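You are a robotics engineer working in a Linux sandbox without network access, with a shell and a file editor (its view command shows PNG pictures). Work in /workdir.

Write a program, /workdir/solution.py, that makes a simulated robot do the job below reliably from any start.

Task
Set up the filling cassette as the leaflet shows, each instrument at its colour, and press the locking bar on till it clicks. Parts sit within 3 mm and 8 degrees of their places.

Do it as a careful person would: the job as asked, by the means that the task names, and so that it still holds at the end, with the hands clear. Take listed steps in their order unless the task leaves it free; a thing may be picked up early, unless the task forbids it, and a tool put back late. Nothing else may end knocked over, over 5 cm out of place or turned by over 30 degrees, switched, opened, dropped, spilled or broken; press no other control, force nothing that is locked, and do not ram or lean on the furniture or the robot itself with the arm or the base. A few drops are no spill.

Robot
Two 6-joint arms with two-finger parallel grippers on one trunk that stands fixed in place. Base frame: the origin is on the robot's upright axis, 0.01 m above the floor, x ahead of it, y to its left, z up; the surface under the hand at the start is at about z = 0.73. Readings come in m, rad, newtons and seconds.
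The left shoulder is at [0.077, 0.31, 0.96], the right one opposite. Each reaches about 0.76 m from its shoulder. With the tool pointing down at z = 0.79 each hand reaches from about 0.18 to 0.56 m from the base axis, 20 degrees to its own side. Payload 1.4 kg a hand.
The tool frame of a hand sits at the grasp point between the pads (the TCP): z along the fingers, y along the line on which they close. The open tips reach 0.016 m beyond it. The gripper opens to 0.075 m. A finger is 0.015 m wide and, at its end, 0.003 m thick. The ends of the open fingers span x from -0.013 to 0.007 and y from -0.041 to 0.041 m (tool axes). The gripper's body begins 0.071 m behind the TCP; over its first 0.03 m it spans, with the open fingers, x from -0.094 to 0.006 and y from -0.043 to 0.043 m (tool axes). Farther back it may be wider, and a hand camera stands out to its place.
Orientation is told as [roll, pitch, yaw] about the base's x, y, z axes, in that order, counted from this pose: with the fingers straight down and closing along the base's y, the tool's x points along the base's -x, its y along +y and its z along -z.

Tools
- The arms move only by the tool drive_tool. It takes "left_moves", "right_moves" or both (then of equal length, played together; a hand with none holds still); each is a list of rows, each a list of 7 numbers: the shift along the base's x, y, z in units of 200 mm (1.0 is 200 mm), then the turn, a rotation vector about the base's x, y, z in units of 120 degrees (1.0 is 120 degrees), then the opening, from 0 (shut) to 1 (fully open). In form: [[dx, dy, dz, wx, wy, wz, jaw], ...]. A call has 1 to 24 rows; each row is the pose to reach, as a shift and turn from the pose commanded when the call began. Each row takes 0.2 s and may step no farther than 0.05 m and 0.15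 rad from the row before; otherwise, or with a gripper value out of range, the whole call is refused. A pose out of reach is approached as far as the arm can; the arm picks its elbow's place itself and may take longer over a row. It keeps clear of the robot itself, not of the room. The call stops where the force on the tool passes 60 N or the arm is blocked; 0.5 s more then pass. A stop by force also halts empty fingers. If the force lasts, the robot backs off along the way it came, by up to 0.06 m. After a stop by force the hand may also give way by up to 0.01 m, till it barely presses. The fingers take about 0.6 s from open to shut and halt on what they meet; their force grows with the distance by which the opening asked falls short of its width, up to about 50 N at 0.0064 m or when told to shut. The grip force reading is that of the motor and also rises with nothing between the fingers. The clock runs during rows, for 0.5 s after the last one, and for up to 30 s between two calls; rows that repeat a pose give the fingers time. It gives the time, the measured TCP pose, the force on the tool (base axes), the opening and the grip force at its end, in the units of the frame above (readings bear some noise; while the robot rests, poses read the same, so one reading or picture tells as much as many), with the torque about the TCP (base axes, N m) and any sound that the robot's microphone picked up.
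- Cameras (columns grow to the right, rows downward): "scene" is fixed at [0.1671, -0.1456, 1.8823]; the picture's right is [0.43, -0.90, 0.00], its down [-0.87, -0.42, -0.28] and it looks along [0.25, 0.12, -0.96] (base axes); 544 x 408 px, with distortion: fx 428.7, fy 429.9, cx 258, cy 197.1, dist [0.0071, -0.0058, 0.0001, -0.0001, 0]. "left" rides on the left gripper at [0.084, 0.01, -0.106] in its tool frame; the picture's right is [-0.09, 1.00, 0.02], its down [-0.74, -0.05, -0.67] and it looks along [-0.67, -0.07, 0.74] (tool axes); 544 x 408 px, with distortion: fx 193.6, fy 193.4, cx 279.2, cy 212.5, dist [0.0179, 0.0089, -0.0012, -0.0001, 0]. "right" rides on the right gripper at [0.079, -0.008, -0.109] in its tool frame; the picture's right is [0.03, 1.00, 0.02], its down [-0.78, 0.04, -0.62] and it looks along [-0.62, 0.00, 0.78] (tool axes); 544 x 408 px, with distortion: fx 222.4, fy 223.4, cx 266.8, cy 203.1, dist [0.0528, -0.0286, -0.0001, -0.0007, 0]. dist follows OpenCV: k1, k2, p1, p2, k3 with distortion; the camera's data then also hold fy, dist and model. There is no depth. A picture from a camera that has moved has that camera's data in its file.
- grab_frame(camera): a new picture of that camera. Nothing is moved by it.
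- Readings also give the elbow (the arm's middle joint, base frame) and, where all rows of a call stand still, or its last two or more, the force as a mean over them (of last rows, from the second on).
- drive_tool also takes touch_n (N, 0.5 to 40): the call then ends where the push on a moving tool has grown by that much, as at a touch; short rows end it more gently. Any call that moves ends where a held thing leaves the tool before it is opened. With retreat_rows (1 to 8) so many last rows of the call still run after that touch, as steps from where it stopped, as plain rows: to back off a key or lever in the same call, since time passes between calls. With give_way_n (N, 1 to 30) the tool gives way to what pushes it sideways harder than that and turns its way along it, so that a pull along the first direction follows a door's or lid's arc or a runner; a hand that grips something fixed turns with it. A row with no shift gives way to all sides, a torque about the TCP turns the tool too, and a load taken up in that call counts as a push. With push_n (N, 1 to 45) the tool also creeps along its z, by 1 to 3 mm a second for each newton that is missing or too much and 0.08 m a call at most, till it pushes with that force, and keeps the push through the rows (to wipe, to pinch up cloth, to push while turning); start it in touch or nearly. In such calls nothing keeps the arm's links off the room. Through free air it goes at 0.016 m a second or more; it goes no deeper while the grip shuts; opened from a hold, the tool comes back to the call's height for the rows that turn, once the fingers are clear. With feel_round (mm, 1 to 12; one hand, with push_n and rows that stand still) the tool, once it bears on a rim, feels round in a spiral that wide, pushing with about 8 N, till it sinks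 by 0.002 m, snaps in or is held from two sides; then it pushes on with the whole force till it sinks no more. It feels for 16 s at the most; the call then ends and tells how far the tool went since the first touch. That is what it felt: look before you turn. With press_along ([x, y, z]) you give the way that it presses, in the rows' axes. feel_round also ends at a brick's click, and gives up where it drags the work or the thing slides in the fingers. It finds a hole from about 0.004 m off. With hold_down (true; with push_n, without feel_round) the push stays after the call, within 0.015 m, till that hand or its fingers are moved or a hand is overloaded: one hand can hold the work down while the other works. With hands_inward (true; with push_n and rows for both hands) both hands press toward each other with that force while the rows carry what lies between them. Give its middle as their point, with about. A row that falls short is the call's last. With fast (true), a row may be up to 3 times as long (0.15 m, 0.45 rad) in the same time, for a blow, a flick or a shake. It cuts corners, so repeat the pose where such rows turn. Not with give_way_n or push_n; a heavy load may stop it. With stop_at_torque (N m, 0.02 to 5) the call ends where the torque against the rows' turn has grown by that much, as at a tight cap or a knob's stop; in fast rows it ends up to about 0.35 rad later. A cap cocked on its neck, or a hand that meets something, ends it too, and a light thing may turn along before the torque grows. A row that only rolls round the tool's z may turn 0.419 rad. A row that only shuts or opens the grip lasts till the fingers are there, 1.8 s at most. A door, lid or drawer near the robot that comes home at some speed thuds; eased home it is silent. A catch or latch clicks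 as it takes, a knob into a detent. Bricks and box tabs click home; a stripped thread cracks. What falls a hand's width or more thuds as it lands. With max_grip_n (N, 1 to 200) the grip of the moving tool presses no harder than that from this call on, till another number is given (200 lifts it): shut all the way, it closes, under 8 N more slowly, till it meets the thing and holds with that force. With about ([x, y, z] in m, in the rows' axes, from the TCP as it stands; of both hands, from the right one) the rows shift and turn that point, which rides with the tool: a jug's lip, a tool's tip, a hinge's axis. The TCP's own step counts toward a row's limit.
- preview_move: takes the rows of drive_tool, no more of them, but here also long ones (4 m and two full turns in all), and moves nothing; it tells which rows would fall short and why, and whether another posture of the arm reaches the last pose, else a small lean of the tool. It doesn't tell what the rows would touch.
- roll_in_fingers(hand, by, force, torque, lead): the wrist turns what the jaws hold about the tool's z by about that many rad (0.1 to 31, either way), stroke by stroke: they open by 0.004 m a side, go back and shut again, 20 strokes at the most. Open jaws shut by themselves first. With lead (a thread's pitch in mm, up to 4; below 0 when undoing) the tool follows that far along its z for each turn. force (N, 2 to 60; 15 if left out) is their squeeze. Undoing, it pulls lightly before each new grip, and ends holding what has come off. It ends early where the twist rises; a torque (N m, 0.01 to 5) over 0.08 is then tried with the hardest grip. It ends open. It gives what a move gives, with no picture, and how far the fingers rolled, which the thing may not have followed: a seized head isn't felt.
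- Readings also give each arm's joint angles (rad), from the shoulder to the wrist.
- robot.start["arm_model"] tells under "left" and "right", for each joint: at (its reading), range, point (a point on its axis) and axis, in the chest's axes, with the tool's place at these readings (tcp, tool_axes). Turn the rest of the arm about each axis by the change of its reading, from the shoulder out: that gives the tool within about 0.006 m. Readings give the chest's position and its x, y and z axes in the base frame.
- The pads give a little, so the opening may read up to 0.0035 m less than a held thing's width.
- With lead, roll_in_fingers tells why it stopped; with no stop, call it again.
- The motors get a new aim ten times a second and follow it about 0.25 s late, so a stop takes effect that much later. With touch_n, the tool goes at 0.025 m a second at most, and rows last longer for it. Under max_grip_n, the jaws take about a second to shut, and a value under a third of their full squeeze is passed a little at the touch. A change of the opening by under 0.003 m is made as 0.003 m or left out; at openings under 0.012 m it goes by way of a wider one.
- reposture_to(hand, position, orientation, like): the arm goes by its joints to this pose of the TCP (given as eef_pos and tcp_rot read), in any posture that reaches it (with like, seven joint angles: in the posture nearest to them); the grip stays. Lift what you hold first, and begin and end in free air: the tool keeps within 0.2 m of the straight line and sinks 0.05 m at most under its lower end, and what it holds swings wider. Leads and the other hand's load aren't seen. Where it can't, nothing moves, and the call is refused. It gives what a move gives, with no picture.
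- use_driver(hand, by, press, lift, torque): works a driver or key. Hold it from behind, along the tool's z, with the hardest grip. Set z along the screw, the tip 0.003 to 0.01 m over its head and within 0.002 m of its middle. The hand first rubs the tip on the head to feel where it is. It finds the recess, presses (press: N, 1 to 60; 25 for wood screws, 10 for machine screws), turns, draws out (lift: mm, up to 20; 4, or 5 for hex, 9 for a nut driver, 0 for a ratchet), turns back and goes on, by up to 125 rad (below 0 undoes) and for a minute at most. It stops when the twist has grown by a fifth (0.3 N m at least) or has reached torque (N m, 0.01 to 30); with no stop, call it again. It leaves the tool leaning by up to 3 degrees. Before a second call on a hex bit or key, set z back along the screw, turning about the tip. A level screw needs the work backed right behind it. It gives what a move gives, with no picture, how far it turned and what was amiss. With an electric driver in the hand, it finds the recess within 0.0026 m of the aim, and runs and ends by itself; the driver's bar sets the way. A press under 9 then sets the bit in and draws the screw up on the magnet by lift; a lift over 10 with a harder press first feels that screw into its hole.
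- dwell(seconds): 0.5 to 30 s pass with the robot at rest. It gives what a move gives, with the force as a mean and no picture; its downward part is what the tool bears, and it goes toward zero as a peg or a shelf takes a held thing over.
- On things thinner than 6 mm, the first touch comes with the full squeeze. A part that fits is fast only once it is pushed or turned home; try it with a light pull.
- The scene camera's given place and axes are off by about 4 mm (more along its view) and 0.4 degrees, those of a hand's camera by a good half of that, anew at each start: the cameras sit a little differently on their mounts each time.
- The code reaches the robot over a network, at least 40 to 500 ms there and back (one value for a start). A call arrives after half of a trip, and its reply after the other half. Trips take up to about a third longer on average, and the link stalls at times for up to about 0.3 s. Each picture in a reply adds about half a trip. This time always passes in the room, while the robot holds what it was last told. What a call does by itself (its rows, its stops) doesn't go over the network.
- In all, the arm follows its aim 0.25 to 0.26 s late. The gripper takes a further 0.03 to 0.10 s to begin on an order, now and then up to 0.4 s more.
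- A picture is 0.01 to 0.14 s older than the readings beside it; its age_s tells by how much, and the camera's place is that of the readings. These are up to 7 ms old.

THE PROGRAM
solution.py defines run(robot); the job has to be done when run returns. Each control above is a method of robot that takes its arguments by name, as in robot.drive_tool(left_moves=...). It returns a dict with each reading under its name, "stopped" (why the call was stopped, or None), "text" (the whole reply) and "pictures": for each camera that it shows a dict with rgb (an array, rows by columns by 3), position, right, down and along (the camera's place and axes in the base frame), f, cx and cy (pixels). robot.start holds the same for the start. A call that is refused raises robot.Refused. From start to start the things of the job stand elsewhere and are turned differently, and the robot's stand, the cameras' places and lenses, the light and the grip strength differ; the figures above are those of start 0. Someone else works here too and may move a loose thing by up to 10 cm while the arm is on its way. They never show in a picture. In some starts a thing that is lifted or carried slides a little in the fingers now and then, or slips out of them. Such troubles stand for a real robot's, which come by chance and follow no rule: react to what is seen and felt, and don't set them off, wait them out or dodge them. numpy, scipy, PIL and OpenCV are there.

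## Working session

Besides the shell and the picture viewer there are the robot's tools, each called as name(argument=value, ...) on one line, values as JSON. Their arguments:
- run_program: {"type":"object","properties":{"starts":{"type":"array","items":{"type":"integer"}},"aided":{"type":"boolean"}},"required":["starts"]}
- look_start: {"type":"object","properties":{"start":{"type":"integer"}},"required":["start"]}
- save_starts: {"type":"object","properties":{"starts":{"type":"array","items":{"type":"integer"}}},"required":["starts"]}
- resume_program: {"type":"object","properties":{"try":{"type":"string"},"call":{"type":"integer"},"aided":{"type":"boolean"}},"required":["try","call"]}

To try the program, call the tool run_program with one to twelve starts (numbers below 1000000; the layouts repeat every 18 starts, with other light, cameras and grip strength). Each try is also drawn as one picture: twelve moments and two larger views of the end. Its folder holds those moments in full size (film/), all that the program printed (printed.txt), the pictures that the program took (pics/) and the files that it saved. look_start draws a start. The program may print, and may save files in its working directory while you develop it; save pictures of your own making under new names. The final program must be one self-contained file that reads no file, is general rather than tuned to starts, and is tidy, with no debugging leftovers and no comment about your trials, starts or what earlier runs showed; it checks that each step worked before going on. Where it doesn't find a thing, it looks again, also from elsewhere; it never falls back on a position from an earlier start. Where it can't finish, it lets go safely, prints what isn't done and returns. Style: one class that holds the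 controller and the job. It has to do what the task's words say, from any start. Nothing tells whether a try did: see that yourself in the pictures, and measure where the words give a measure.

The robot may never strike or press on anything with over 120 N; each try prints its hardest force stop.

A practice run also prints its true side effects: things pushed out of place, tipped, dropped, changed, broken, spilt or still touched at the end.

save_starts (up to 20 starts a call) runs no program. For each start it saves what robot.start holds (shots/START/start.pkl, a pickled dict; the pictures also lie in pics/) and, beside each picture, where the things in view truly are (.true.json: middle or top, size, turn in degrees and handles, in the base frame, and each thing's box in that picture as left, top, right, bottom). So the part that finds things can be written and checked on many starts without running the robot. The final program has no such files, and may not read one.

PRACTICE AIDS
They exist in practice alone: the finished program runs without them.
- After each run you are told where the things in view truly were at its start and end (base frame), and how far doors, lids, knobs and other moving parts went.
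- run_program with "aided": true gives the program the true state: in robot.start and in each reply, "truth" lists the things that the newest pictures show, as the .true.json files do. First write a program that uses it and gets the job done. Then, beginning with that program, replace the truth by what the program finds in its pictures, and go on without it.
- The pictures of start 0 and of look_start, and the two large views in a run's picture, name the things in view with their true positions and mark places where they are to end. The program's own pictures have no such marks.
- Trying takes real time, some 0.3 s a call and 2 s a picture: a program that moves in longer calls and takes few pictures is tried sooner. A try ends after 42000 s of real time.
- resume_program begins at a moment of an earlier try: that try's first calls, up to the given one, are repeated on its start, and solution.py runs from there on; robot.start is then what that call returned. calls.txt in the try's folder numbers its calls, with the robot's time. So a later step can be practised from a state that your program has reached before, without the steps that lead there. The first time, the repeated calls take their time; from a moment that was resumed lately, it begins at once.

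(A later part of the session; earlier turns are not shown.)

```bash
cd /workdir && cat src/2a_vis.py src/2b_parts.py
```

```text
# ---------------------------------------------------------------- pictures

def project(view, points):
    """Pixels of points given in the base frame."""
    X = apply(inv(view.camera), points)
    x, y = np.moveaxis(X[..., :2] / np.maximum(X[..., 2:], 1e-3), -1, 0)
    k1, k2, p1, p2, k3 = view.dist
    r = np.minimum(x * x + y * y, 3.5)
    gain = 1 + r * (k1 + r * (k2 + r * k3))
    return np.stack([view.K[0, 0] * (x * gain + 2 * p1 * x * y + p2 * (r + 2 * x * x)) + view.K[0, 2],
                     view.K[1, 1] * (y * gain + p1 * (r + 2 * y * y) + 2 * p2 * x * y) + view.K[1, 2]], -1)


def sample(image, pixels):
    """Interpolated values at pixels (..., 2); zero outside of the picture."""
    grid = np.clip(pixels, -50, 5000).astype(np.float32).reshape(-1, pixels.shape[-2], 2)
    return cv2.remap(image, grid, None, cv2.INTER_LINEAR).reshape(pixels.shape[:-1] + image.shape[2:])


def blur(image, sigma):
    return cv2.GaussianBlur(image, (0, 0), sigma)


def plane_grid(xs, ys, z=0.0):
    x, y = np.meshgrid(xs, ys)
    return np.stack([x, y, np.full_like(x, z, dtype=float)], -1)


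def cover(view, hulls, margin):
    """Mask of the pixels that convex bodies hide."""
    mask = np.zeros(view.rgb.shape[:2], np.uint8)
    for hull in hulls:
        if apply(inv(view.camera), hull)[:, 2].min() > 0.005:
            outline = cv2.convexHull(np.round(np.clip(project(view, hull), -3000, 3000) * 8).astype(np.int32))
            cv2.fillConvexPoly(mask, outline, 1, shift=3)
    disc = cv2.getStructuringElement(cv2.MORPH_ELLIPSE, (2 * margin + 1, 2 * margin + 1))
    return cv2.dilate(mask, disc).astype(np.float32)


def likeness(view, colour):
    """From 0 to 1: how much each pixel looks like this colour. "line" stands for thin dark lines."""
    if colour not in view.maps:
        rgb = blur(view.rgb, 0.6)
        a, b = rgb[..., 0] - 0.5 * (rgb[..., 1] + rgb[..., 2]), 0.866 * (rgb[..., 1] - rgb[..., 2])
        saturation = np.hypot(a, b) / (rgb.max(-1) + 12)
        light = np.log(view.rgb.mean(-1) + 15)
        if colour in HUES:
            hue, width, usual = HUES[colour]
            off = wrap(np.arctan2(b, a) - np.radians(hue)) / np.radians(width)
            result = np.clip((saturation / usual - 0.5) / 0.4, 0, 1) * np.exp(-0.25 * np.square(off * off))
        else:
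            if colour == "line":
                contrast = 2.5 * cv2.morphologyEx(light, cv2.MORPH_BLACKHAT, np.ones((5, 5)))
            elif colour == "black":
                contrast = 1.2 * (cv2.blur(light, (41, 41)) - light) + 0.2
            else:
                contrast = 1.5 * (light - cv2.blur(light, (41, 41))) + 0.35
            result = np.clip(contrast, 0, 1) * np.clip((0.24 - saturation) / 0.12, 0, 1)
        view.maps[colour] = result.astype(np.float32)
    return view.maps[colour]


def peak_offset(before, at, after):
    return 0.5 * (before - after) / np.minimum(before + after - 2 * at, -1e-9)


def finger_tips(views):
    """Where the camera, as it is said to sit, sees the middle between the open finger tips."""
    view = views[0]
    image = np.percentile([v.rgb.max(-1) for v in views], 70, axis=0).astype(np.float32)
    tips = []
    for side in (-1, 1):
        grid = plane_grid(side * FINGER_TIP[1] + np.arange(-14, 14, 0.1) * MM, np.arange(36, -4, -0.1) * MM,
                          FINGER_TIP[0])[..., [2, 0, 1]]
        patch = sample(image, project(view, apply(view.tool, grid)))
        dark, bright = np.percentile(patch[-60:], 10), np.median(patch[:150])
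        labels = cv2.connectedComponents((patch < (dark + bright) / 2).astype(np.uint8))[1]
        if bright < dark + 25 or not labels[-1].any():
            return None
        rows, columns = np.nonzero(labels == np.bincount(labels[-1][labels[-1] > 0]).argmax())
        tips.append(grid[rows.min(), int(round(columns[rows < rows.min() + 12].mean()))])
    eye = (inv(view.tool) @ view.camera)[:3, 3]
    middle = eye + ((tips[0] + tips[1]) / 2 - eye) * 2 * FINGER_TIP[1] / (tips[1][1] - tips[0][1])
    return middle if abs(tips[0][2] - tips[1][2]) < 2 * MM else None


# ---------------------------------------------------------------- finding the cassette

def patch_maps(view):
    return [likeness(view, colour) for colour in COLOURS[:6]]


def patch_score(view, T, unit, free):
    """About the number of colour patches that show where this pose of the cassette puts them."""
    probes = np.array([(x, y, 0) for x in (-6.5, 6.5, -13, 13) for y in (-3, 3)])
    signs = np.repeat([0.25, -0.25], 4)
    total = 0.0
    for image, centres in zip(patch_maps(view), PATCHES):
        pixels = project(view, apply(T, (centres[:, None] + probes) * unit))
        total += np.maximum((sample(image, pixels) * sample(free, pixels)) @ signs, 0).sum()
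    return total


def cassette_candidates(view, height, unit):
    """Poses on the table at which the rows of colour patches may lie, best first."""
    cell = 0.004
    grid = plane_grid(np.arange(0.15, 0.85, cell), np.arange(-0.6, 0.6, cell), height)
    pixels = project(view, grid)
    maps = [sample(m * view.free, pixels) for m in patch_maps(view)]
    maps = [np.clip(blur(m, 2) - 2.5 * blur(m, 6), 0, 0.2) for m in maps]
    found = []
    for yaw in range(0, 360, 5):
        for stretch in (0.88, 1.0, 1.12):
            total = 0
            for image, centres in zip(maps, PATCHES):
                for x, y, _ in apply(turn("z", yaw), centres) * unit * stretch / cell:
                    total = total + np.roll(image, (-round(y), -round(x)), (0, 1))
            found.append((total.max(), yaw, grid.reshape(-1, 3)[total.argmax()]))
    kept = []
    for _, yaw, place in sorted(found, key=lambda f: -f[0]):
        T = pose(place) @ turn("z", yaw)
        if all(norm(difference(T, other) * [1, 1, 1, 0, 0, 0.1]) > 0.03 for other in kept):
            kept.append(T)
    return kept[:3]


def align_patches(view, T, unit):
    """Random search for the pose near T that lays the patches on their colours."""
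    rng = np.random.default_rng(0)
    spread = np.array([0.01] * 3 + [0.04] * 3)
    points = apply(inv(view.camera) @ T, PATCHES.reshape(-1, 3) * unit)
    tries = rng.normal(size=(6000, 6)) * spread
    for sigma in (6, 5, 4, 3, 3, 3, 3):
        moved = points @ Rotation.from_rotvec(-tries[:, 3:]).as_matrix() + tries[:, None, :3]
        pixels = project(view, apply(view.camera, moved))
        score = sum(sample(blur(m, sigma) - blur(m, 3 * sigma), pixels[:, 2 * i:2 * i + 2]).sum(1)
                    for i, m in enumerate(patch_maps(view)))
        best = tries[np.argsort(0.02 * ((tries / spread) ** 2).sum(1) - score)[:60]]
        jitter = rng.multivariate_normal(np.zeros(6), np.cov(best.T) / 2, 3000)
        tries = np.vstack([best, best[rng.integers(60, size=3000)] + jitter])
    return view.camera @ twist(tries[0]) @ inv(view.camera) @ T


def match_slots(view, T, unit, free):
    """The floor's slots that are found near their expected places, and their pixels."""
    pixels = project(view, apply(T, plane_grid(np.arange(-299.5, 300), np.arange(-159.5, 160)) * unit / 2))
    floor = np.log(sample(view.rgb.mean(-1), pixels) + 10)
    usable = cv2.erode(sample(free, pixels), np.ones((33, 13))) > 0.99
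    x, y = np.meshgrid(np.arange(-9, 10) / 2, np.arange(-19, 20) / 2)
    template = np.clip((np.hypot(x, np.maximum(abs(y) - 5, 0)) - 1.9) / 1.5, -0.5, 0.5).astype(np.float32)
    match = cv2.matchTemplate(floor, template, cv2.TM_CCOEFF_NORMED)
    slots, seen = [], []
    for slot in SLOTS:
        u, v = int(2 * slot[0] + 300), int(2 * slot[1] + 160)
        w = match[v - 35:v - 2, u - 19:u + 2]
        a, b = np.unravel_index(w.argmax(), w.shape)
        if usable[v, u] and w[a, b] > 0.75 and 0 < a < 32 and 0 < b < 20:
            shift = [b - 10 + peak_offset(*w[a, b - 1:b + 2]), a - 16 + peak_offset(*w[a - 1:a + 2, b]), 0]
            slots.append(slot)
            seen.append(slot + np.array(shift) / 2)
    if len(slots) < 12:
        return None
    slots, seen = np.array(slots), np.array(seen)
    shifts = seen - slots
    agree = norm(shifts[:, None] - shifts, axis=-1) < 4
    keep = agree[agree.sum(1).argmax()]
    return slots[keep] * unit, project(view, apply(T, seen[keep] * unit))


def lock_slots(view, T, unit, free, scales):
    """Refines the cassette's pose on its slots; gives it with the number of slots that fit."""
    for scale in scales:
        found = match_slots(view, T, unit, free)
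        if found is None:
            return T, 0
        slots, pixels = found
        fit = least_squares(lambda v: np.r_[(project(view, apply(T @ twist(v), slots)) - pixels).ravel(), 10 * v],
                            np.zeros(6), loss="cauchy", f_scale=scale, x_scale=0.01, max_nfev=15)
        T = T @ twist(fit.x)
    return T, int((norm(fit.fun[:-6].reshape(-1, 2), axis=1) < 0.5).sum())


def fit_cassette(view, guess, unit, free):
    """The cassette's pose near a guess, or None. The patches tell which slot is which."""
    T, count = lock_slots(view, guess, unit, free, (1.5, 0.6))
    if count < 12:
        return None
    options = [T @ pose([x * unit, y * unit, 0]) for x in (0, -10, 10, -20, 20) for y in (0, -20, 20)]
    scores = [patch_score(view, option, unit, free) for option in options]
    best = np.argmax([s - 30 * norm(difference(o, guess)[:3]) for s, o in zip(scores, options)])
    T, count = lock_slots(view, options[best], unit, free, (0.25,))
    return T if count >= 14 and scores[best] > 0.9 and T[2, 2] > 0.98 else None


def search_cassette(view, guess, unit, free):
    """The cassette's pose near the guess or, failing that, anywhere on the table; or None."""
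    T = fit_cassette(view, align_patches(view, guess, unit), unit, free)
    if T is not None and patch_score(view, T, unit, free) > 2.5:
        return T
    for candidate in cassette_candidates(view, guess[2, 3], unit):
        T = fit_cassette(view, align_patches(view, candidate, unit), unit, free)
        if T is not None and patch_score(view, T, unit, free) > 2.5:
            return T
    return None


# ---------------------------------------------------------------- finding parts

def hidden(shape, eye, points):
    """Whether the body lies between the eye and each point, all in the body's frame."""
    result = np.zeros(len(points), bool)
    for planes in shape.planes:
        near, far = points @ planes[:, :3].T + planes[:, 3] + 0.15, planes[:, :3] @ eye + planes[:, 3]
        crossing = near / (near - far + 1e-9)
        enter = np.where(near > 0, np.where(far > 0, 2, crossing), 0).max(1)
        leave = np.where((near <= 0) & (far > 0), crossing, 1).min(1)
        result |= enter < leave
    return result


def outline(view, shape, T, unit, others):
    """The points on a body's edges that the camera sees. Normals point out of the body's colour."""
    sight = apply(inv(T), view.camera[:3, 3]) / unit - shape.points
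    sight /= norm(sight, axis=1, keepdims=True)
    left, right = (sight * shape.left).sum(1), (sight * shape.right).sum(1)
    bend = (shape.left * shape.right).sum(1)
    border = np.where(bend > 0.99995, left > 0.35, (left > 0) != (right > 0))
    index = np.flatnonzero(border | ((bend < 0.75) & (np.minimum(left, right) > 0.12)))
    index = index[~hidden(shape, apply(inv(T), view.camera[:3, 3]) / unit, shape.points[index])]
    points = apply(T, shape.points[index] * unit)
    pixels = project(view, points)
    along = project(view, points + shape.steps[index] @ T[:3, :3].T * unit) - pixels
    lengths = norm(along, axis=1) + 1e-6
    normals = along[:, ::-1] * [-1, 1] * (np.where(left[index] > 0, 1, -1) / lengths)[:, None]
    seen = (sample(view.free, pixels[:, None] + normals[:, None] * [[-2], [2]]).min(1) > 0.99)
    seen &= apply(inv(view.camera), points)[:, 2] > 0.02
    for other in others:
        if norm(other.pose[:3, 3] - T[:3, 3]) < 0.17:
            back = inv(other.pose)
            seen &= ~hidden(other.kind.shape, apply(back, view.camera[:3, 3]) / unit, apply(back, points) / unit)
    return Record(points=points[seen], pixels=pixels[seen], normals=normals[seen], border=border[index][seen],
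                  weights=np.minimum(lengths[seen] / 3, 1), share=lengths[seen].sum() / lengths.sum())


def pixel_slopes(view, edges, frame, spread):
    """How the edge points' pixels move when the body moves by one spread along or about the frame's axes."""
    moves = [frame @ twist(step) @ inv(frame) for step in np.diag(spread) * 0.01]
    return np.stack([project(view, apply(move, edges.points)) - edges.pixels for move in moves], -1) * 100


def gradients(image, sigma):
    smooth = blur(image, sigma)
    return cv2.Sobel(smooth, -1, 1, 0, ksize=1) / 2, cv2.Sobel(smooth, -1, 0, 1, ksize=1) / 2


def edge_tensor(view, sigma):
    """Strength and direction of the picture's edges, above their local mean."""
    if sigma not in view.maps:
        gx, gy = gradients(np.log(view.rgb + 25), 0.6)
        tensor = np.stack([(gx * gx).mean(-1), (gx * gy).mean(-1), (gy * gy).mean(-1)], -1)
        strength = np.sqrt(tensor[..., :1] + tensor[..., 2:])
        tensor *= view.free[..., None] / ((strength + 0.01) * (strength + 0.08))
        view.maps[sigma] = blur(tensor, 0.7 * sigma) - blur(tensor, 3 * sigma)
    return view.maps[sigma]


def search_edges(view, edges, slopes, colour, start, width, sigma):
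    """Random search for the move, in spreads, that lays the outline on the picture's edges and colour."""
    rng = np.random.default_rng(0)
    across = (slopes * edges.normals[..., None]).sum(1)
    leverage = (across @ inv(across.T * edges.weights @ across + 20 * np.eye(6)) * across).sum(1)
    importance = np.cumsum(edges.weights * (leverage + 1e-9) ** 0.7)
    chosen = np.searchsorted(importance, (np.arange(200) + 0.5) / 200 * importance[-1])
    nx, ny = edges.normals[chosen].T
    outward = -2.5 * sigma * edges.border[chosen]
    factors = np.stack([nx * nx, 2 * nx * ny, ny * ny], -1) * 2, np.stack([nx * outward, ny * outward], -1)
    images = edge_tensor(view, sigma), np.stack(gradients(likeness(view, colour), sigma), -1) * view.free[..., None]
    tries = rng.normal(size=(1500, 6)) @ width
    tries[0] = 0
    for _ in range(4):
        pixels = edges.pixels[chosen] + np.einsum("ijk,nk->nij", slopes[chosen], tries, optimize=True)
        score = sum(sample(image, pixels).reshape(len(tries), -1) @ factor.ravel() / len(chosen)
                    for image, factor in zip(images, factors))
        best = tries[np.argsort(0.008 * ((start + tries) ** 2).sum(1) - score)[:25]]
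        jitter = rng.multivariate_normal(np.zeros(6), np.cov(best.T) / 2, 500)
        tries = np.vstack([best, best[rng.integers(25, size=500)] + jitter])
    return tries[0]


def match_edges(view, edges):
    """For each edge point: how far along its normal the picture's edge lies, in pixels, and its strength."""
    steps = np.arange(-6, 7) / 2
    tangents = edges.normals[:, ::-1] * [1, -1]
    profile = sum(sample(view.rgb, (edges.pixels + side * tangents)[:, None] + steps[:, None] * edges.normals[:, None])
                  for side in (-1, 0, 1)) / 3
    slope = norm(profile[:, 2:] - profile[:, :-2], axis=-1) / (profile.mean((1, 2))[:, None] + 25)
    peaks = (slope[:, 1:-1] >= slope[:, :-2]) & (slope[:, 1:-1] > slope[:, 2:])
    best = (peaks * slope[:, 1:-1] * np.exp(-steps[2:-2] ** 2 / 3)).argmax(1)
    rows = np.arange(len(best))
    offsets = steps[best + 2] + peak_offset(slope[rows, best], slope[rows, best + 1], slope[rows, best + 2]) / 2
    strength = peaks[rows, best] * slope[rows, best + 1]
    return np.clip(offsets, -3, 3), strength ** 2 / (strength ** 2 + 0.1 ** 2)


def solve_edges(edges, across, offsets, strength, start):
    """The move, in spreads, that fits the matched edges; the outline may also be a little fat or thin."""
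    A, step = np.c_[across, 0.15 * edges.border], np.zeros(7)
    for scale in (1.0, 0.6, 0.4, 0.4):
        weights = edges.weights * strength / (1 + ((offsets - A @ step) / scale) ** 2) / 0.6 ** 2
        step = np.linalg.solve(A.T * weights @ A + np.eye(7), A.T * weights @ offsets - np.r_[start, 0])
    return step[:6]


def fit_part(view, part, guess, frame, spread, unit, others=()):
    """The part's pose near a guess whose spread along and about the frame's axes is given; or None."""
    spread, total, width = np.array(spread, float), np.zeros(6), np.eye(6)
    for sigma in (4, 2, 1, 0, 0, 0):
        T = frame @ twist(total * spread) @ inv(frame) @ guess
        edges = outline(view, part.kind.shape, T, unit, others)
        if edges.weights.sum() < 12:
            return None
        slopes = pixel_slopes(view, edges, frame, spread)
        across = (slopes * edges.normals[..., None]).sum(1)
        stiffness = across.T @ across / len(across)
        if not sigma:
            offsets, strength = match_edges(view, edges)
            total += solve_edges(edges, across, offsets, strength, total)
        elif np.trace(stiffness) > sigma ** 2:
            total += search_edges(view, edges, slopes, part.colour, total, width, sigma)
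            width = np.linalg.cholesky(inv(np.eye(6) + stiffness / (0.4 * sigma) ** 2)).T
    inner, outer = sample(likeness(view, part.colour), edges.pixels + edges.normals * [[[-1]], [[1]]])
    body = cover(view, [apply(T, piece * unit) for piece in part.kind.shape.pieces], 0) * view.free
    edges.match = strength * np.exp(-(offsets / 0.8) ** 2)
    return Record(pose=frame @ twist(total * spread) @ inv(frame) @ guess, edges=edges, share=edges.share,
                  edge=np.average(edges.match, weights=edges.weights),
                  tint=np.average(inner - outer, weights=edges.weights * edges.border + 1e-9),
                  fill=(body * likeness(view, part.colour)).sum() / (body.sum() + 1))


def track_cassette(view, guess, shift, unit, others):
    """The cassette's pose close to a guess, or None. As the slots repeat, patches and rims have to fit too."""
    fit = fit_part(view, PATTERN, guess, view.tool, [shift] * 3 + [2.5 * shift] * 3, unit, others)
    if fit is None or fit.edge < 0.42:
        return None
    edges = fit.edges
    points = apply(inv(fit.pose), edges.points) / unit
    for axis in fit.pose[:3, :2].T:
        flow = project(view, edges.points + MM * axis) - edges.pixels
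        weights = edges.weights * ((flow * edges.normals).sum(1) / norm(flow, axis=1)) ** 2
        weights *= (points[:, 2] > 1) | (abs(points[:, 1]) > 70)
        if weights @ edges.match < 0.33 * weights.sum() + 3:
            return None
    return fit.pose


def convincing(part, fit):
    """Whether a fit shows the part's edges and its colour."""
    if fit is None:
        return False
    if part.colour in HUES:
        return fit.fill > 0.35 and fit.edge > 0.27 and fit.fill + fit.edge + fit.tint > 1.15
    return fit.edge > 0.36 and fit.tint > 0.1


def resting(kind, rest, unit):
    """The pose of a part that lies this way with its middle over the origin."""
    corners = apply(rest, kind.shape.corners) * unit
    middle = (corners.min(0) + corners.max(0)) / 2
    return pose(-np.r_[middle[:2], corners[:, 2].min()]) @ rest


def part_candidates(view, part, rest, middle, support, unit):
    """Poses on a support of this height at which the part's colour has about the part's form, best first."""
    cell = 0.001 if part.kind is HOLDER else 0.002
    lying = resting(part.kind, rest, unit)
    corners = apply(lying, part.kind.shape.corners * unit)
    offsets = np.arange(-110, 111) * 0.002 if cell > MM else np.arange(-160, 161) * cell
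    grid = plane_grid(middle[0] + offsets, middle[1] + offsets, support + corners[:, 2].max() * (1 if cell == MM else 0.6))
    image = sample(likeness(view, part.colour) * view.free, project(view, grid))
    size = int(abs(corners).max() / cell) + 12
    upright = rest[2, 2] > 0.9
    found = []
    for yaw in range(0, 1 if upright and len(part.kind.turns) > 2 else 180, 3 if size > 35 else 15):
        T = turn("z", yaw) @ lying
        if part.kind is HOLDER and upright:
            kernel = abs(norm(plane_grid(*[np.arange(-size, size + 1)] * 2), axis=-1) * cell / unit - 8) < 1.2
        else:
            kernel = np.zeros((2 * size + 1,) * 2, np.uint8)
            points = apply(T, part.kind.shape.corners * unit)[:, :2] / cell + size
            cv2.fillConvexPoly(kernel, cv2.convexHull(np.round(points * 8).astype(np.int32)), 1, shift=3)
        kernel = kernel.astype(np.float32)
        around = cv2.dilate(kernel, np.ones((7, 7))) - kernel
        score = cv2.filter2D(image, -1, kernel / kernel.sum() - 0.8 * around / around.sum(), borderType=cv2.BORDER_CONSTANT)
        peaks = np.argwhere((score == cv2.dilate(score, np.ones((9, 9)))) & (score > max(0.13, score.max() / 2)))
        found += [(score[v, u], pose([*grid[v, u, :2], support]) @ T) for v, u in peaks]
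    kept = []
    for _, T in sorted(found, key=lambda f: -f[0]):
        reach = abs(part.kind.shape.corners).max(0) * unit * 0.5 + 0.008
        if len(kept) < 4 and not any((abs((inv(other) @ T)[:3, 3]) < reach).all() for other in kept):
            kept.append(T)
    return kept if upright else kept + [T @ inv(lying) @ turn("z", 180) @ lying for T in kept]


def mirror_lead(view, T, unit):
    """How much more the round head shows at the +x end of the mirror's handle than at the other; or None."""
    strengths = []
    for x in (72.5, -72.5):
        pixels = project(view, apply(T, np.array([circle(radius, 0, x) for radius in np.arange(6.5, 12.6)]) * unit))
        seen = sample(view.free, pixels).min(0) > 0.99
        steps = abs(np.diff(np.log(sample(view.rgb.mean(-1), pixels) + 25), axis=0)).max(0)
        strengths.append(np.median(steps[seen]) if seen.mean() > 0.6 else None)
    return None if None in strengths else strengths[0] - strengths[1]
```

```bash
cd /workdir && cat src/2c_plan.py src/3a_job.py
```

```text
# ---------------------------------------------------------------- grips and clearance

PLAY = 3.2 * MM
GRIP_FORCE = 25
CELL, CELLS = 0.0005, 400


def grips(kind, lying, unit):
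    """All ways to take a part from above as it lies: tool poses in its frame, with widths and costs."""
    tools, widths, costs = [], [], []
    for middle, axis, width, reach, cost in kind.grips:
        for side in (1, -1):
            x, y, z = side * lying[:3, :3] @ axis
            level = pose(R=rot(UP * np.arctan2(-x, y)) @ rot(ALONG * np.arcsin(np.clip(z, -1, 1))))
            for pitch in range(-30, 46, 5) if abs(z) < 0.42 else ():
                T = level @ turn("y", -pitch) @ DOWN
                lowest = 7 * MM * (abs(T[2, 0]) + abs(T[2, 2]))
                shift = level[:3, 2] * (lowest - reach * unit)
                tools.append(inv(lying) @ pose(apply(lying, np.array(middle) * unit) + shift) @ T @ pose(-PAD))
                widths.append(width * unit)
                costs.append(cost)
    tools, widths, costs = np.reshape(tools, (-1, 4, 4)), np.array(widths), np.array(costs, float)
    for width in set(widths) if len(kind.shape.planes) > 1 else ():
        fingers = gripper_points(width + 2 * PLAY)
        points = placed(tools[widths == width], fingers[fingers[:, 2] > -0.015]) / unit
        depth = -(points @ kind.shape.planes[0][:, :3].T + kind.shape.planes[0][:, 3]).max(-1).min(-1)
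        costs[widths == width] += np.where(depth > -0.3, np.inf, 0)
    return tools, widths, costs


def placed(tools, points):
    return points @ tools[:, :3, :3].transpose(0, 2, 1) + tools[:, None, :3, 3]


def lean_cost(tools):
    """Least for a tool that points about down, where its camera sees best."""
    pitch = np.degrees(np.arctan2(-tools[..., 2, 0], -tools[..., 2, 2]))
    return np.where((pitch > -36) & (pitch < 48), ((pitch - 5) / 35) ** 2 + np.maximum(pitch - 30, 0) / 8, np.inf)


def reach_cost(hand, tools):
    """Zero where the arm takes a tool pose, and one well above it, with ease; infinite where it can't."""
    q, margin = joints(hand, tools)
    margin = np.minimum(margin, joints(hand, raised(tools, 0.06))[1])
    return np.where(margin > 0.06, 20 * np.maximum(0.4 - margin, 0) ** 2 + 0.1 * abs(q[..., 5]), np.inf)


def relief(middle, solids, margin):
    """Map of the heights of bodies around a place, each grown sideways by the margin."""
    heights = np.zeros((2 * CELLS,) * 2, np.float32)
    for solid in sorted(solids, key=lambda s: s[:, 2].max()):
        corners = cv2.convexHull(np.round((solid[:, :2] - middle[:2]) / CELL + CELLS).astype(np.int32))
        cv2.fillConvexPoly(heights, corners, float(solid[:, 2].max()))
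        cv2.polylines(heights, [corners], True, float(solid[:, 2].max()), round(2 * margin / CELL))
    return heights


def intrusion(heights, middle, points):
    """How deep points (..., n, 3) reach into the bodies of a relief."""
    u, v = np.moveaxis(np.clip((points[..., :2] - middle[:2]) / CELL + CELLS + 0.5, 0, 2 * CELLS - 1).astype(int), -1, 0)
    return (heights[v, u] - points[..., 2]).max(-1)


def crowding(room, tools, widths):
    """Zero where the open gripper has ample room; infinite where it would run into something."""
    costs = np.zeros(len(tools))
    for width in set(widths):
        local, chosen = gripper_points(width + 2 * PLAY), widths == width
        points = placed(tools[chosen], local)
        points[..., 2] -= np.clip(-0.1 * local[:, 2], 0, 0.008)
        tight, wide = (intrusion(heights, room.middle, points) for heights in room.reliefs)
        costs[chosen] = np.where(tight > 0.3 * MM, np.inf, np.clip(wide / (3 * MM), 0, 1.5))
    return costs


# ---------------------------------------------------------------- the job

class CassetteJob:
    """The controller of both arms, and the job. A RuntimeError stands for a step that has to be tried anew."""

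    def __init__(self, robot):
        self.robot = robot
        self.reply = robot.start
        self.unit = MM
        self.cassette = pose([0.45, -0.05, 0.745]) @ turn("z", -90)
        self.table = None
        self.parts = make_parts()
        self.vacated = []
        self.astray = False
        self.clicked = False
        self.chance = np.random.default_rng(0)
        self.balance = {}
        self.arms = {}
        for hand in HANDS:
            told = self.read(hand)
            mount = inv(told) @ self.camera_pose(robot.start["pictures"][hand])
            self.arms[hand] = Record(command=told, jaw=1.0, told_mount=mount, mount=mount, offsets=np.zeros(6),
                                     sag=np.zeros(6), held=None, hold=None, squash=np.eye(4))

    # ------------------------------------------------------------ moving

    def read(self, hand):
        R = Rotation.from_euler("xyz", self.reply[hand + "_tcp_rot"]).as_matrix()
        return pose(self.reply[hand + "_eef_pos"], R) @ DOWN

    def gap(self, hand):
        return self.reply[hand + "_finger_gap"]

    def modelled(self, hand, told):
        """The true pose of the tool for a pose as the motors tell it."""
        arm, q = self.arms[hand], joints(hand, told)[0]
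        bent = chain(hand, q + arm.offsets + arm.sag * gravity_torque(hand, q))[0]
        return nudged(told, difference(bent, chain(hand, q)[0]))

    def as_told(self, hand, true):
        told = true
        for _ in range(3):
            told = nudged(told, difference(true, self.modelled(hand, told)))
        return told

    def tool(self, hand):
        return self.modelled(hand, self.read(hand))

    def drive(self, hand, poses, **options):
        """Plays commanded poses. A stop on the way is an error."""
        arm = self.arms[hand]
        for first in range(0, len(poses), 24):
            batch = poses[first:first + 24]
            steps = [difference(T, arm.command) / ([0.2] * 3 + [np.radians(120)] * 3) for T in batch]
            rows = [[*map(float, step), float(arm.jaw)] for step in steps]
            self.reply = self.robot.drive_tool(**{hand + "_moves": rows}, **options)
            arm.command = self.read(hand) if self.reply["stopped"] else batch[-1]
            self.clicked |= any(word in str(self.reply.get("heard")) for word in ("snap", "click"))
            if arm.held:
                arm.held.pose = self.tool(hand) @ arm.hold
            if self.reply["stopped"]:
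                raise RuntimeError(self.reply["stopped"])

    def move(self, hand, *targets, step=0.035):
        """Takes the tool through true poses."""
        poses = [self.arms[hand].command]
        for target in targets:
            poses += path(hand, poses[-1], self.as_told(hand, target), step)
        self.drive(hand, poses[1:] + poses[-1:] * 2)

    def shift(self, hand, change, **options):
        """A short, slow move by a shift and turn from the commanded pose."""
        start, count = self.arms[hand].command, int(norm(change * [1, 1, 1, 0.1, 0.1, 0.1]) / 0.004) + 1
        self.drive(hand, [nudged(start, change * (k + 1) / count) for k in range(count)], **options)

    def settle(self, hand, target, tolerance):
        """Corrects the command for the joints' friction till the tool is within the tolerance of a true pose."""
        ideal = self.as_told(hand, target)
        for count in range(6):
            error = difference(target, self.tool(hand))
            size = norm(error * [1, 1, 0.5, 0.04, 0.04, 0.08])
            if size < tolerance * (1 + 0.15 * count):
                return
            lead = difference(nudged(self.arms[hand].command, error * (1 if size > 0.002 else 0.65)), ideal)
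            limit = np.array([0.005, 0.005, 0.005, 0.03, 0.03, 0.03])
            self.shift(hand, difference(nudged(ideal, np.clip(lead, -limit, limit)), self.arms[hand].command))

    def set_jaw(self, hand, gap, **options):
        arm = self.arms[hand]
        arm.jaw = np.clip(gap / JAW, 0, 1)
        self.drive(hand, [arm.command] * 2, **options)

    def travel(self, hand, target, height):
        """Up to the height at least, across, and down to the target."""
        here = self.tool(hand)
        self.move(hand, raised(here, max(height - here[2, 3], 0)), raised(target, max(height - target[2, 3], 0)), target)

    def park(self, hand):
        target = pose([0.24, 0.48 * SIDE[hand], 0.96]) @ DOWN
        if norm(difference(target, self.tool(hand))[:3]) > 0.05:
            self.travel(hand, target, self.cassette[2, 3] + 0.1)

    def bring_in(self, hand, target):
        """Takes an empty hand to a pose, with the other hand out of its way."""
        self.park(HANDS[hand == HANDS[0]])
        self.arms[hand].jaw = 1.0
        self.travel(hand, target, self.cassette[2, 3] + 0.09)

    # ------------------------------------------------------------ looking

    @staticmethod
    def camera_pose(picture):
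        u, _, v = np.linalg.svd(np.array([picture["right"], picture["down"], picture["along"]], float).T)
        return pose(picture["position"], u @ v)

    def look(self, camera):
        picture = self.robot.grab_frame(camera=camera)["pictures"][camera]
        K = np.array([[picture["f"], 0, picture["cx"]], [0, picture.get("fy", picture["f"]), picture["cy"]], [0, 0, 1]])
        rgb = picture["rgb"].astype(np.float32) * self.balance.get(camera, np.float32(1))
        view = Record(name=camera, rgb=rgb, K=K, dist=np.array(picture.get("dist", np.zeros(5)), float),
                      camera=self.camera_pose(picture), free=np.ones(rgb.shape[:2], np.float32), maps={})
        view.n = self.robot.n  #dev
        if camera in HANDS:
            arm = self.arms[camera]
            view.told = view.camera @ inv(arm.told_mount)
            view.tool = self.modelled(camera, view.told)
            view.camera = view.tool @ arm.mount
            view.free -= cover(view, [apply(view.tool, h) for h in gripper_hulls(self.gap(camera))], 2)
        return view

    def balance_colours(self, view, cassette):
        """Takes the cassette's steel floor for grey."""
        pixels = project(view, apply(cassette, (SLOTS + [5, 0, 0]) * self.unit))
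        colours = sample(view.rgb, pixels)[sample(view.free, pixels) > 0.99]
        colours = colours[colours.max(1) < 235]
        if len(colours) > 20 and view.name not in self.balance:
            self.balance[view.name] = np.median(colours.mean(1, keepdims=True) / (colours + 1), axis=0)

    # ------------------------------------------------------------ calibrating

    def find_cassette(self, hand):
        """Looks over the table from several places till the cassette is seen."""
        for y, z, yaw in ((0.1, 0.92, 0), (-0.03, 0.95, -20), (0.2, 0.9, -35), (0.3, 1.0, 0)):
            self.travel(hand, pose([0.4, y * SIDE[hand], z]) @ turn("z", yaw * SIDE[hand]) @ turn("y", -20) @ DOWN, 0.88)
            view = self.look(hand)
            found = search_cassette(view, self.cassette, self.unit, view.free)
            if found is not None:
                self.balance_colours(view, found)
                return view, found
        raise RuntimeError("the cassette was not found")

    def survey_poses(self, hand, centre, count):
        """Reachable poses, as different as can be, from which the camera sees the cassette."""
        poses = []
        for yaw in range(-90, 91, 15):
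            for pitch in (-30, -15, 0, 10):
                for roll in (-20, 0, 20):
                    for distance in (0.2, 0.26, 0.32):
                        T = turn("z", yaw) @ turn("y", pitch) @ turn("x", roll) @ DOWN
                        poses.append(pose(centre) @ T @ pose(np.array([0.3, 0, -0.95]) * distance - [0.08, 0, -0.11]))
        poses = np.array(poses)
        q, margin = joints(hand, poses)
        good = (margin > 0.25) & (poses[:, 2, 3] > centre[2] + 0.09) & (poses[:, 0, 3] < centre[0] + 0.04)
        poses, q = poses[good], q[good] * [2, 1, 1, 1, 1.5, 0.6]
        chosen = [int(norm(q - q.mean(0), axis=1).argmax())]
        while len(chosen) < count:
            chosen.append(int(norm(q[:, None] - q[chosen], axis=2).min(1).argmax()))
        return poses[sorted(chosen, key=lambda i: q[i, 5])]

    def calibrate(self):
        """Finds the joints' offsets and sag, the cameras' mounts, and the cassette's pose and size."""
        sights, tips = {}, {}
        for hand, other in (HANDS[::-1], HANDS):
            self.park(other)
            sights[hand] = [self.find_cassette(hand)]
            self.cassette = self.levelled(sights[hand][0][1], self.cassette[2, 3])
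            for target in self.survey_poses(hand, self.cassette[:3, 3], 7):
                self.move(hand, target)
                view = self.look(hand)
                found = search_cassette(view, sights[hand][-1][1], self.unit, view.free)
                if found is not None:
                    sights[hand].append((view, found))
            if len(sights[hand]) < 4:
                raise RuntimeError("the cassette could not be seen well enough to calibrate the arms")
            tips[hand] = finger_tips([view for view, _ in sights[hand]])
        self.solve_calibration(sights, tips)

    @staticmethod
    def levelled(T, height):
        return pose([T[0, 3], T[1, 3], height], rot(UP * np.arctan2(T[1, 0], T[0, 0])))

    def solve_calibration(self, sights, tips):
        usual_sag = np.array([0, 0.5, 3, 7, 8, 0]) / 1000
        arm_spread = np.r_[[0.04] * 6, np.array([0.01, 1, 3, 3, 5, 0.01]) / 1000, [0.0025] * 3, [0.004] * 3]
        spread = np.r_[arm_spread, arm_spread, [0.05] * 3, 0.001, 0.001, 0.2, 0.05]
        data = {}
        for hand in HANDS:
            angles = [joints(hand, view.told)[0] for view, _ in sights[hand]]
            data[hand] = [(q, gravity_torque(hand, q), inv(found) @ view.camera)
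                          for q, (view, found) in zip(angles, sights[hand])]

        def errors(x):
            v, out = x * spread, []
            for hand, own in zip(HANDS, v[:36].reshape(2, 18)):
                told_mount = self.arms[hand].told_mount
                mount = told_mount @ twist(own[12:])
                for q, torque, camera in data[hand]:
                    seen = self.cassette @ twist(v[36:42]) @ pose(camera[:3, 3] * (1 + v[42]), camera[:3, :3])
                    model = chain(hand, q + own[:6] + (usual_sag + own[6:12]) * torque)[0]
                    error = difference(model, seen @ inv(mount)) / ([0.0006] * 3 + [0.002] * 3)
                    out.append(error / (1 + error @ error / 20) ** 0.25)
                if tips[hand] is not None:
                    out.append((apply(mount @ inv(told_mount), tips[hand]) - FINGER_TIP * [1, 0, 1])
                               / [0.0004, 0.00015, 0.0005])
            return np.concatenate(out + [x])

        v = least_squares(errors, np.zeros(len(spread)), max_nfev=30).x * spread
        for hand, own in zip(HANDS, v[:36].reshape(2, 18)):
            arm = self.arms[hand]
            arm.offsets, arm.sag, arm.mount = own[:6], usual_sag + own[6:12], arm.told_mount @ twist(own[12:])
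        found = self.cassette @ twist(v[36:42])
        self.cassette = self.levelled(found, found[2, 3])
        self.unit *= 1 + v[42]
        self.table = self.cassette[2, 3] - FLOOR_HEIGHT * self.unit
```

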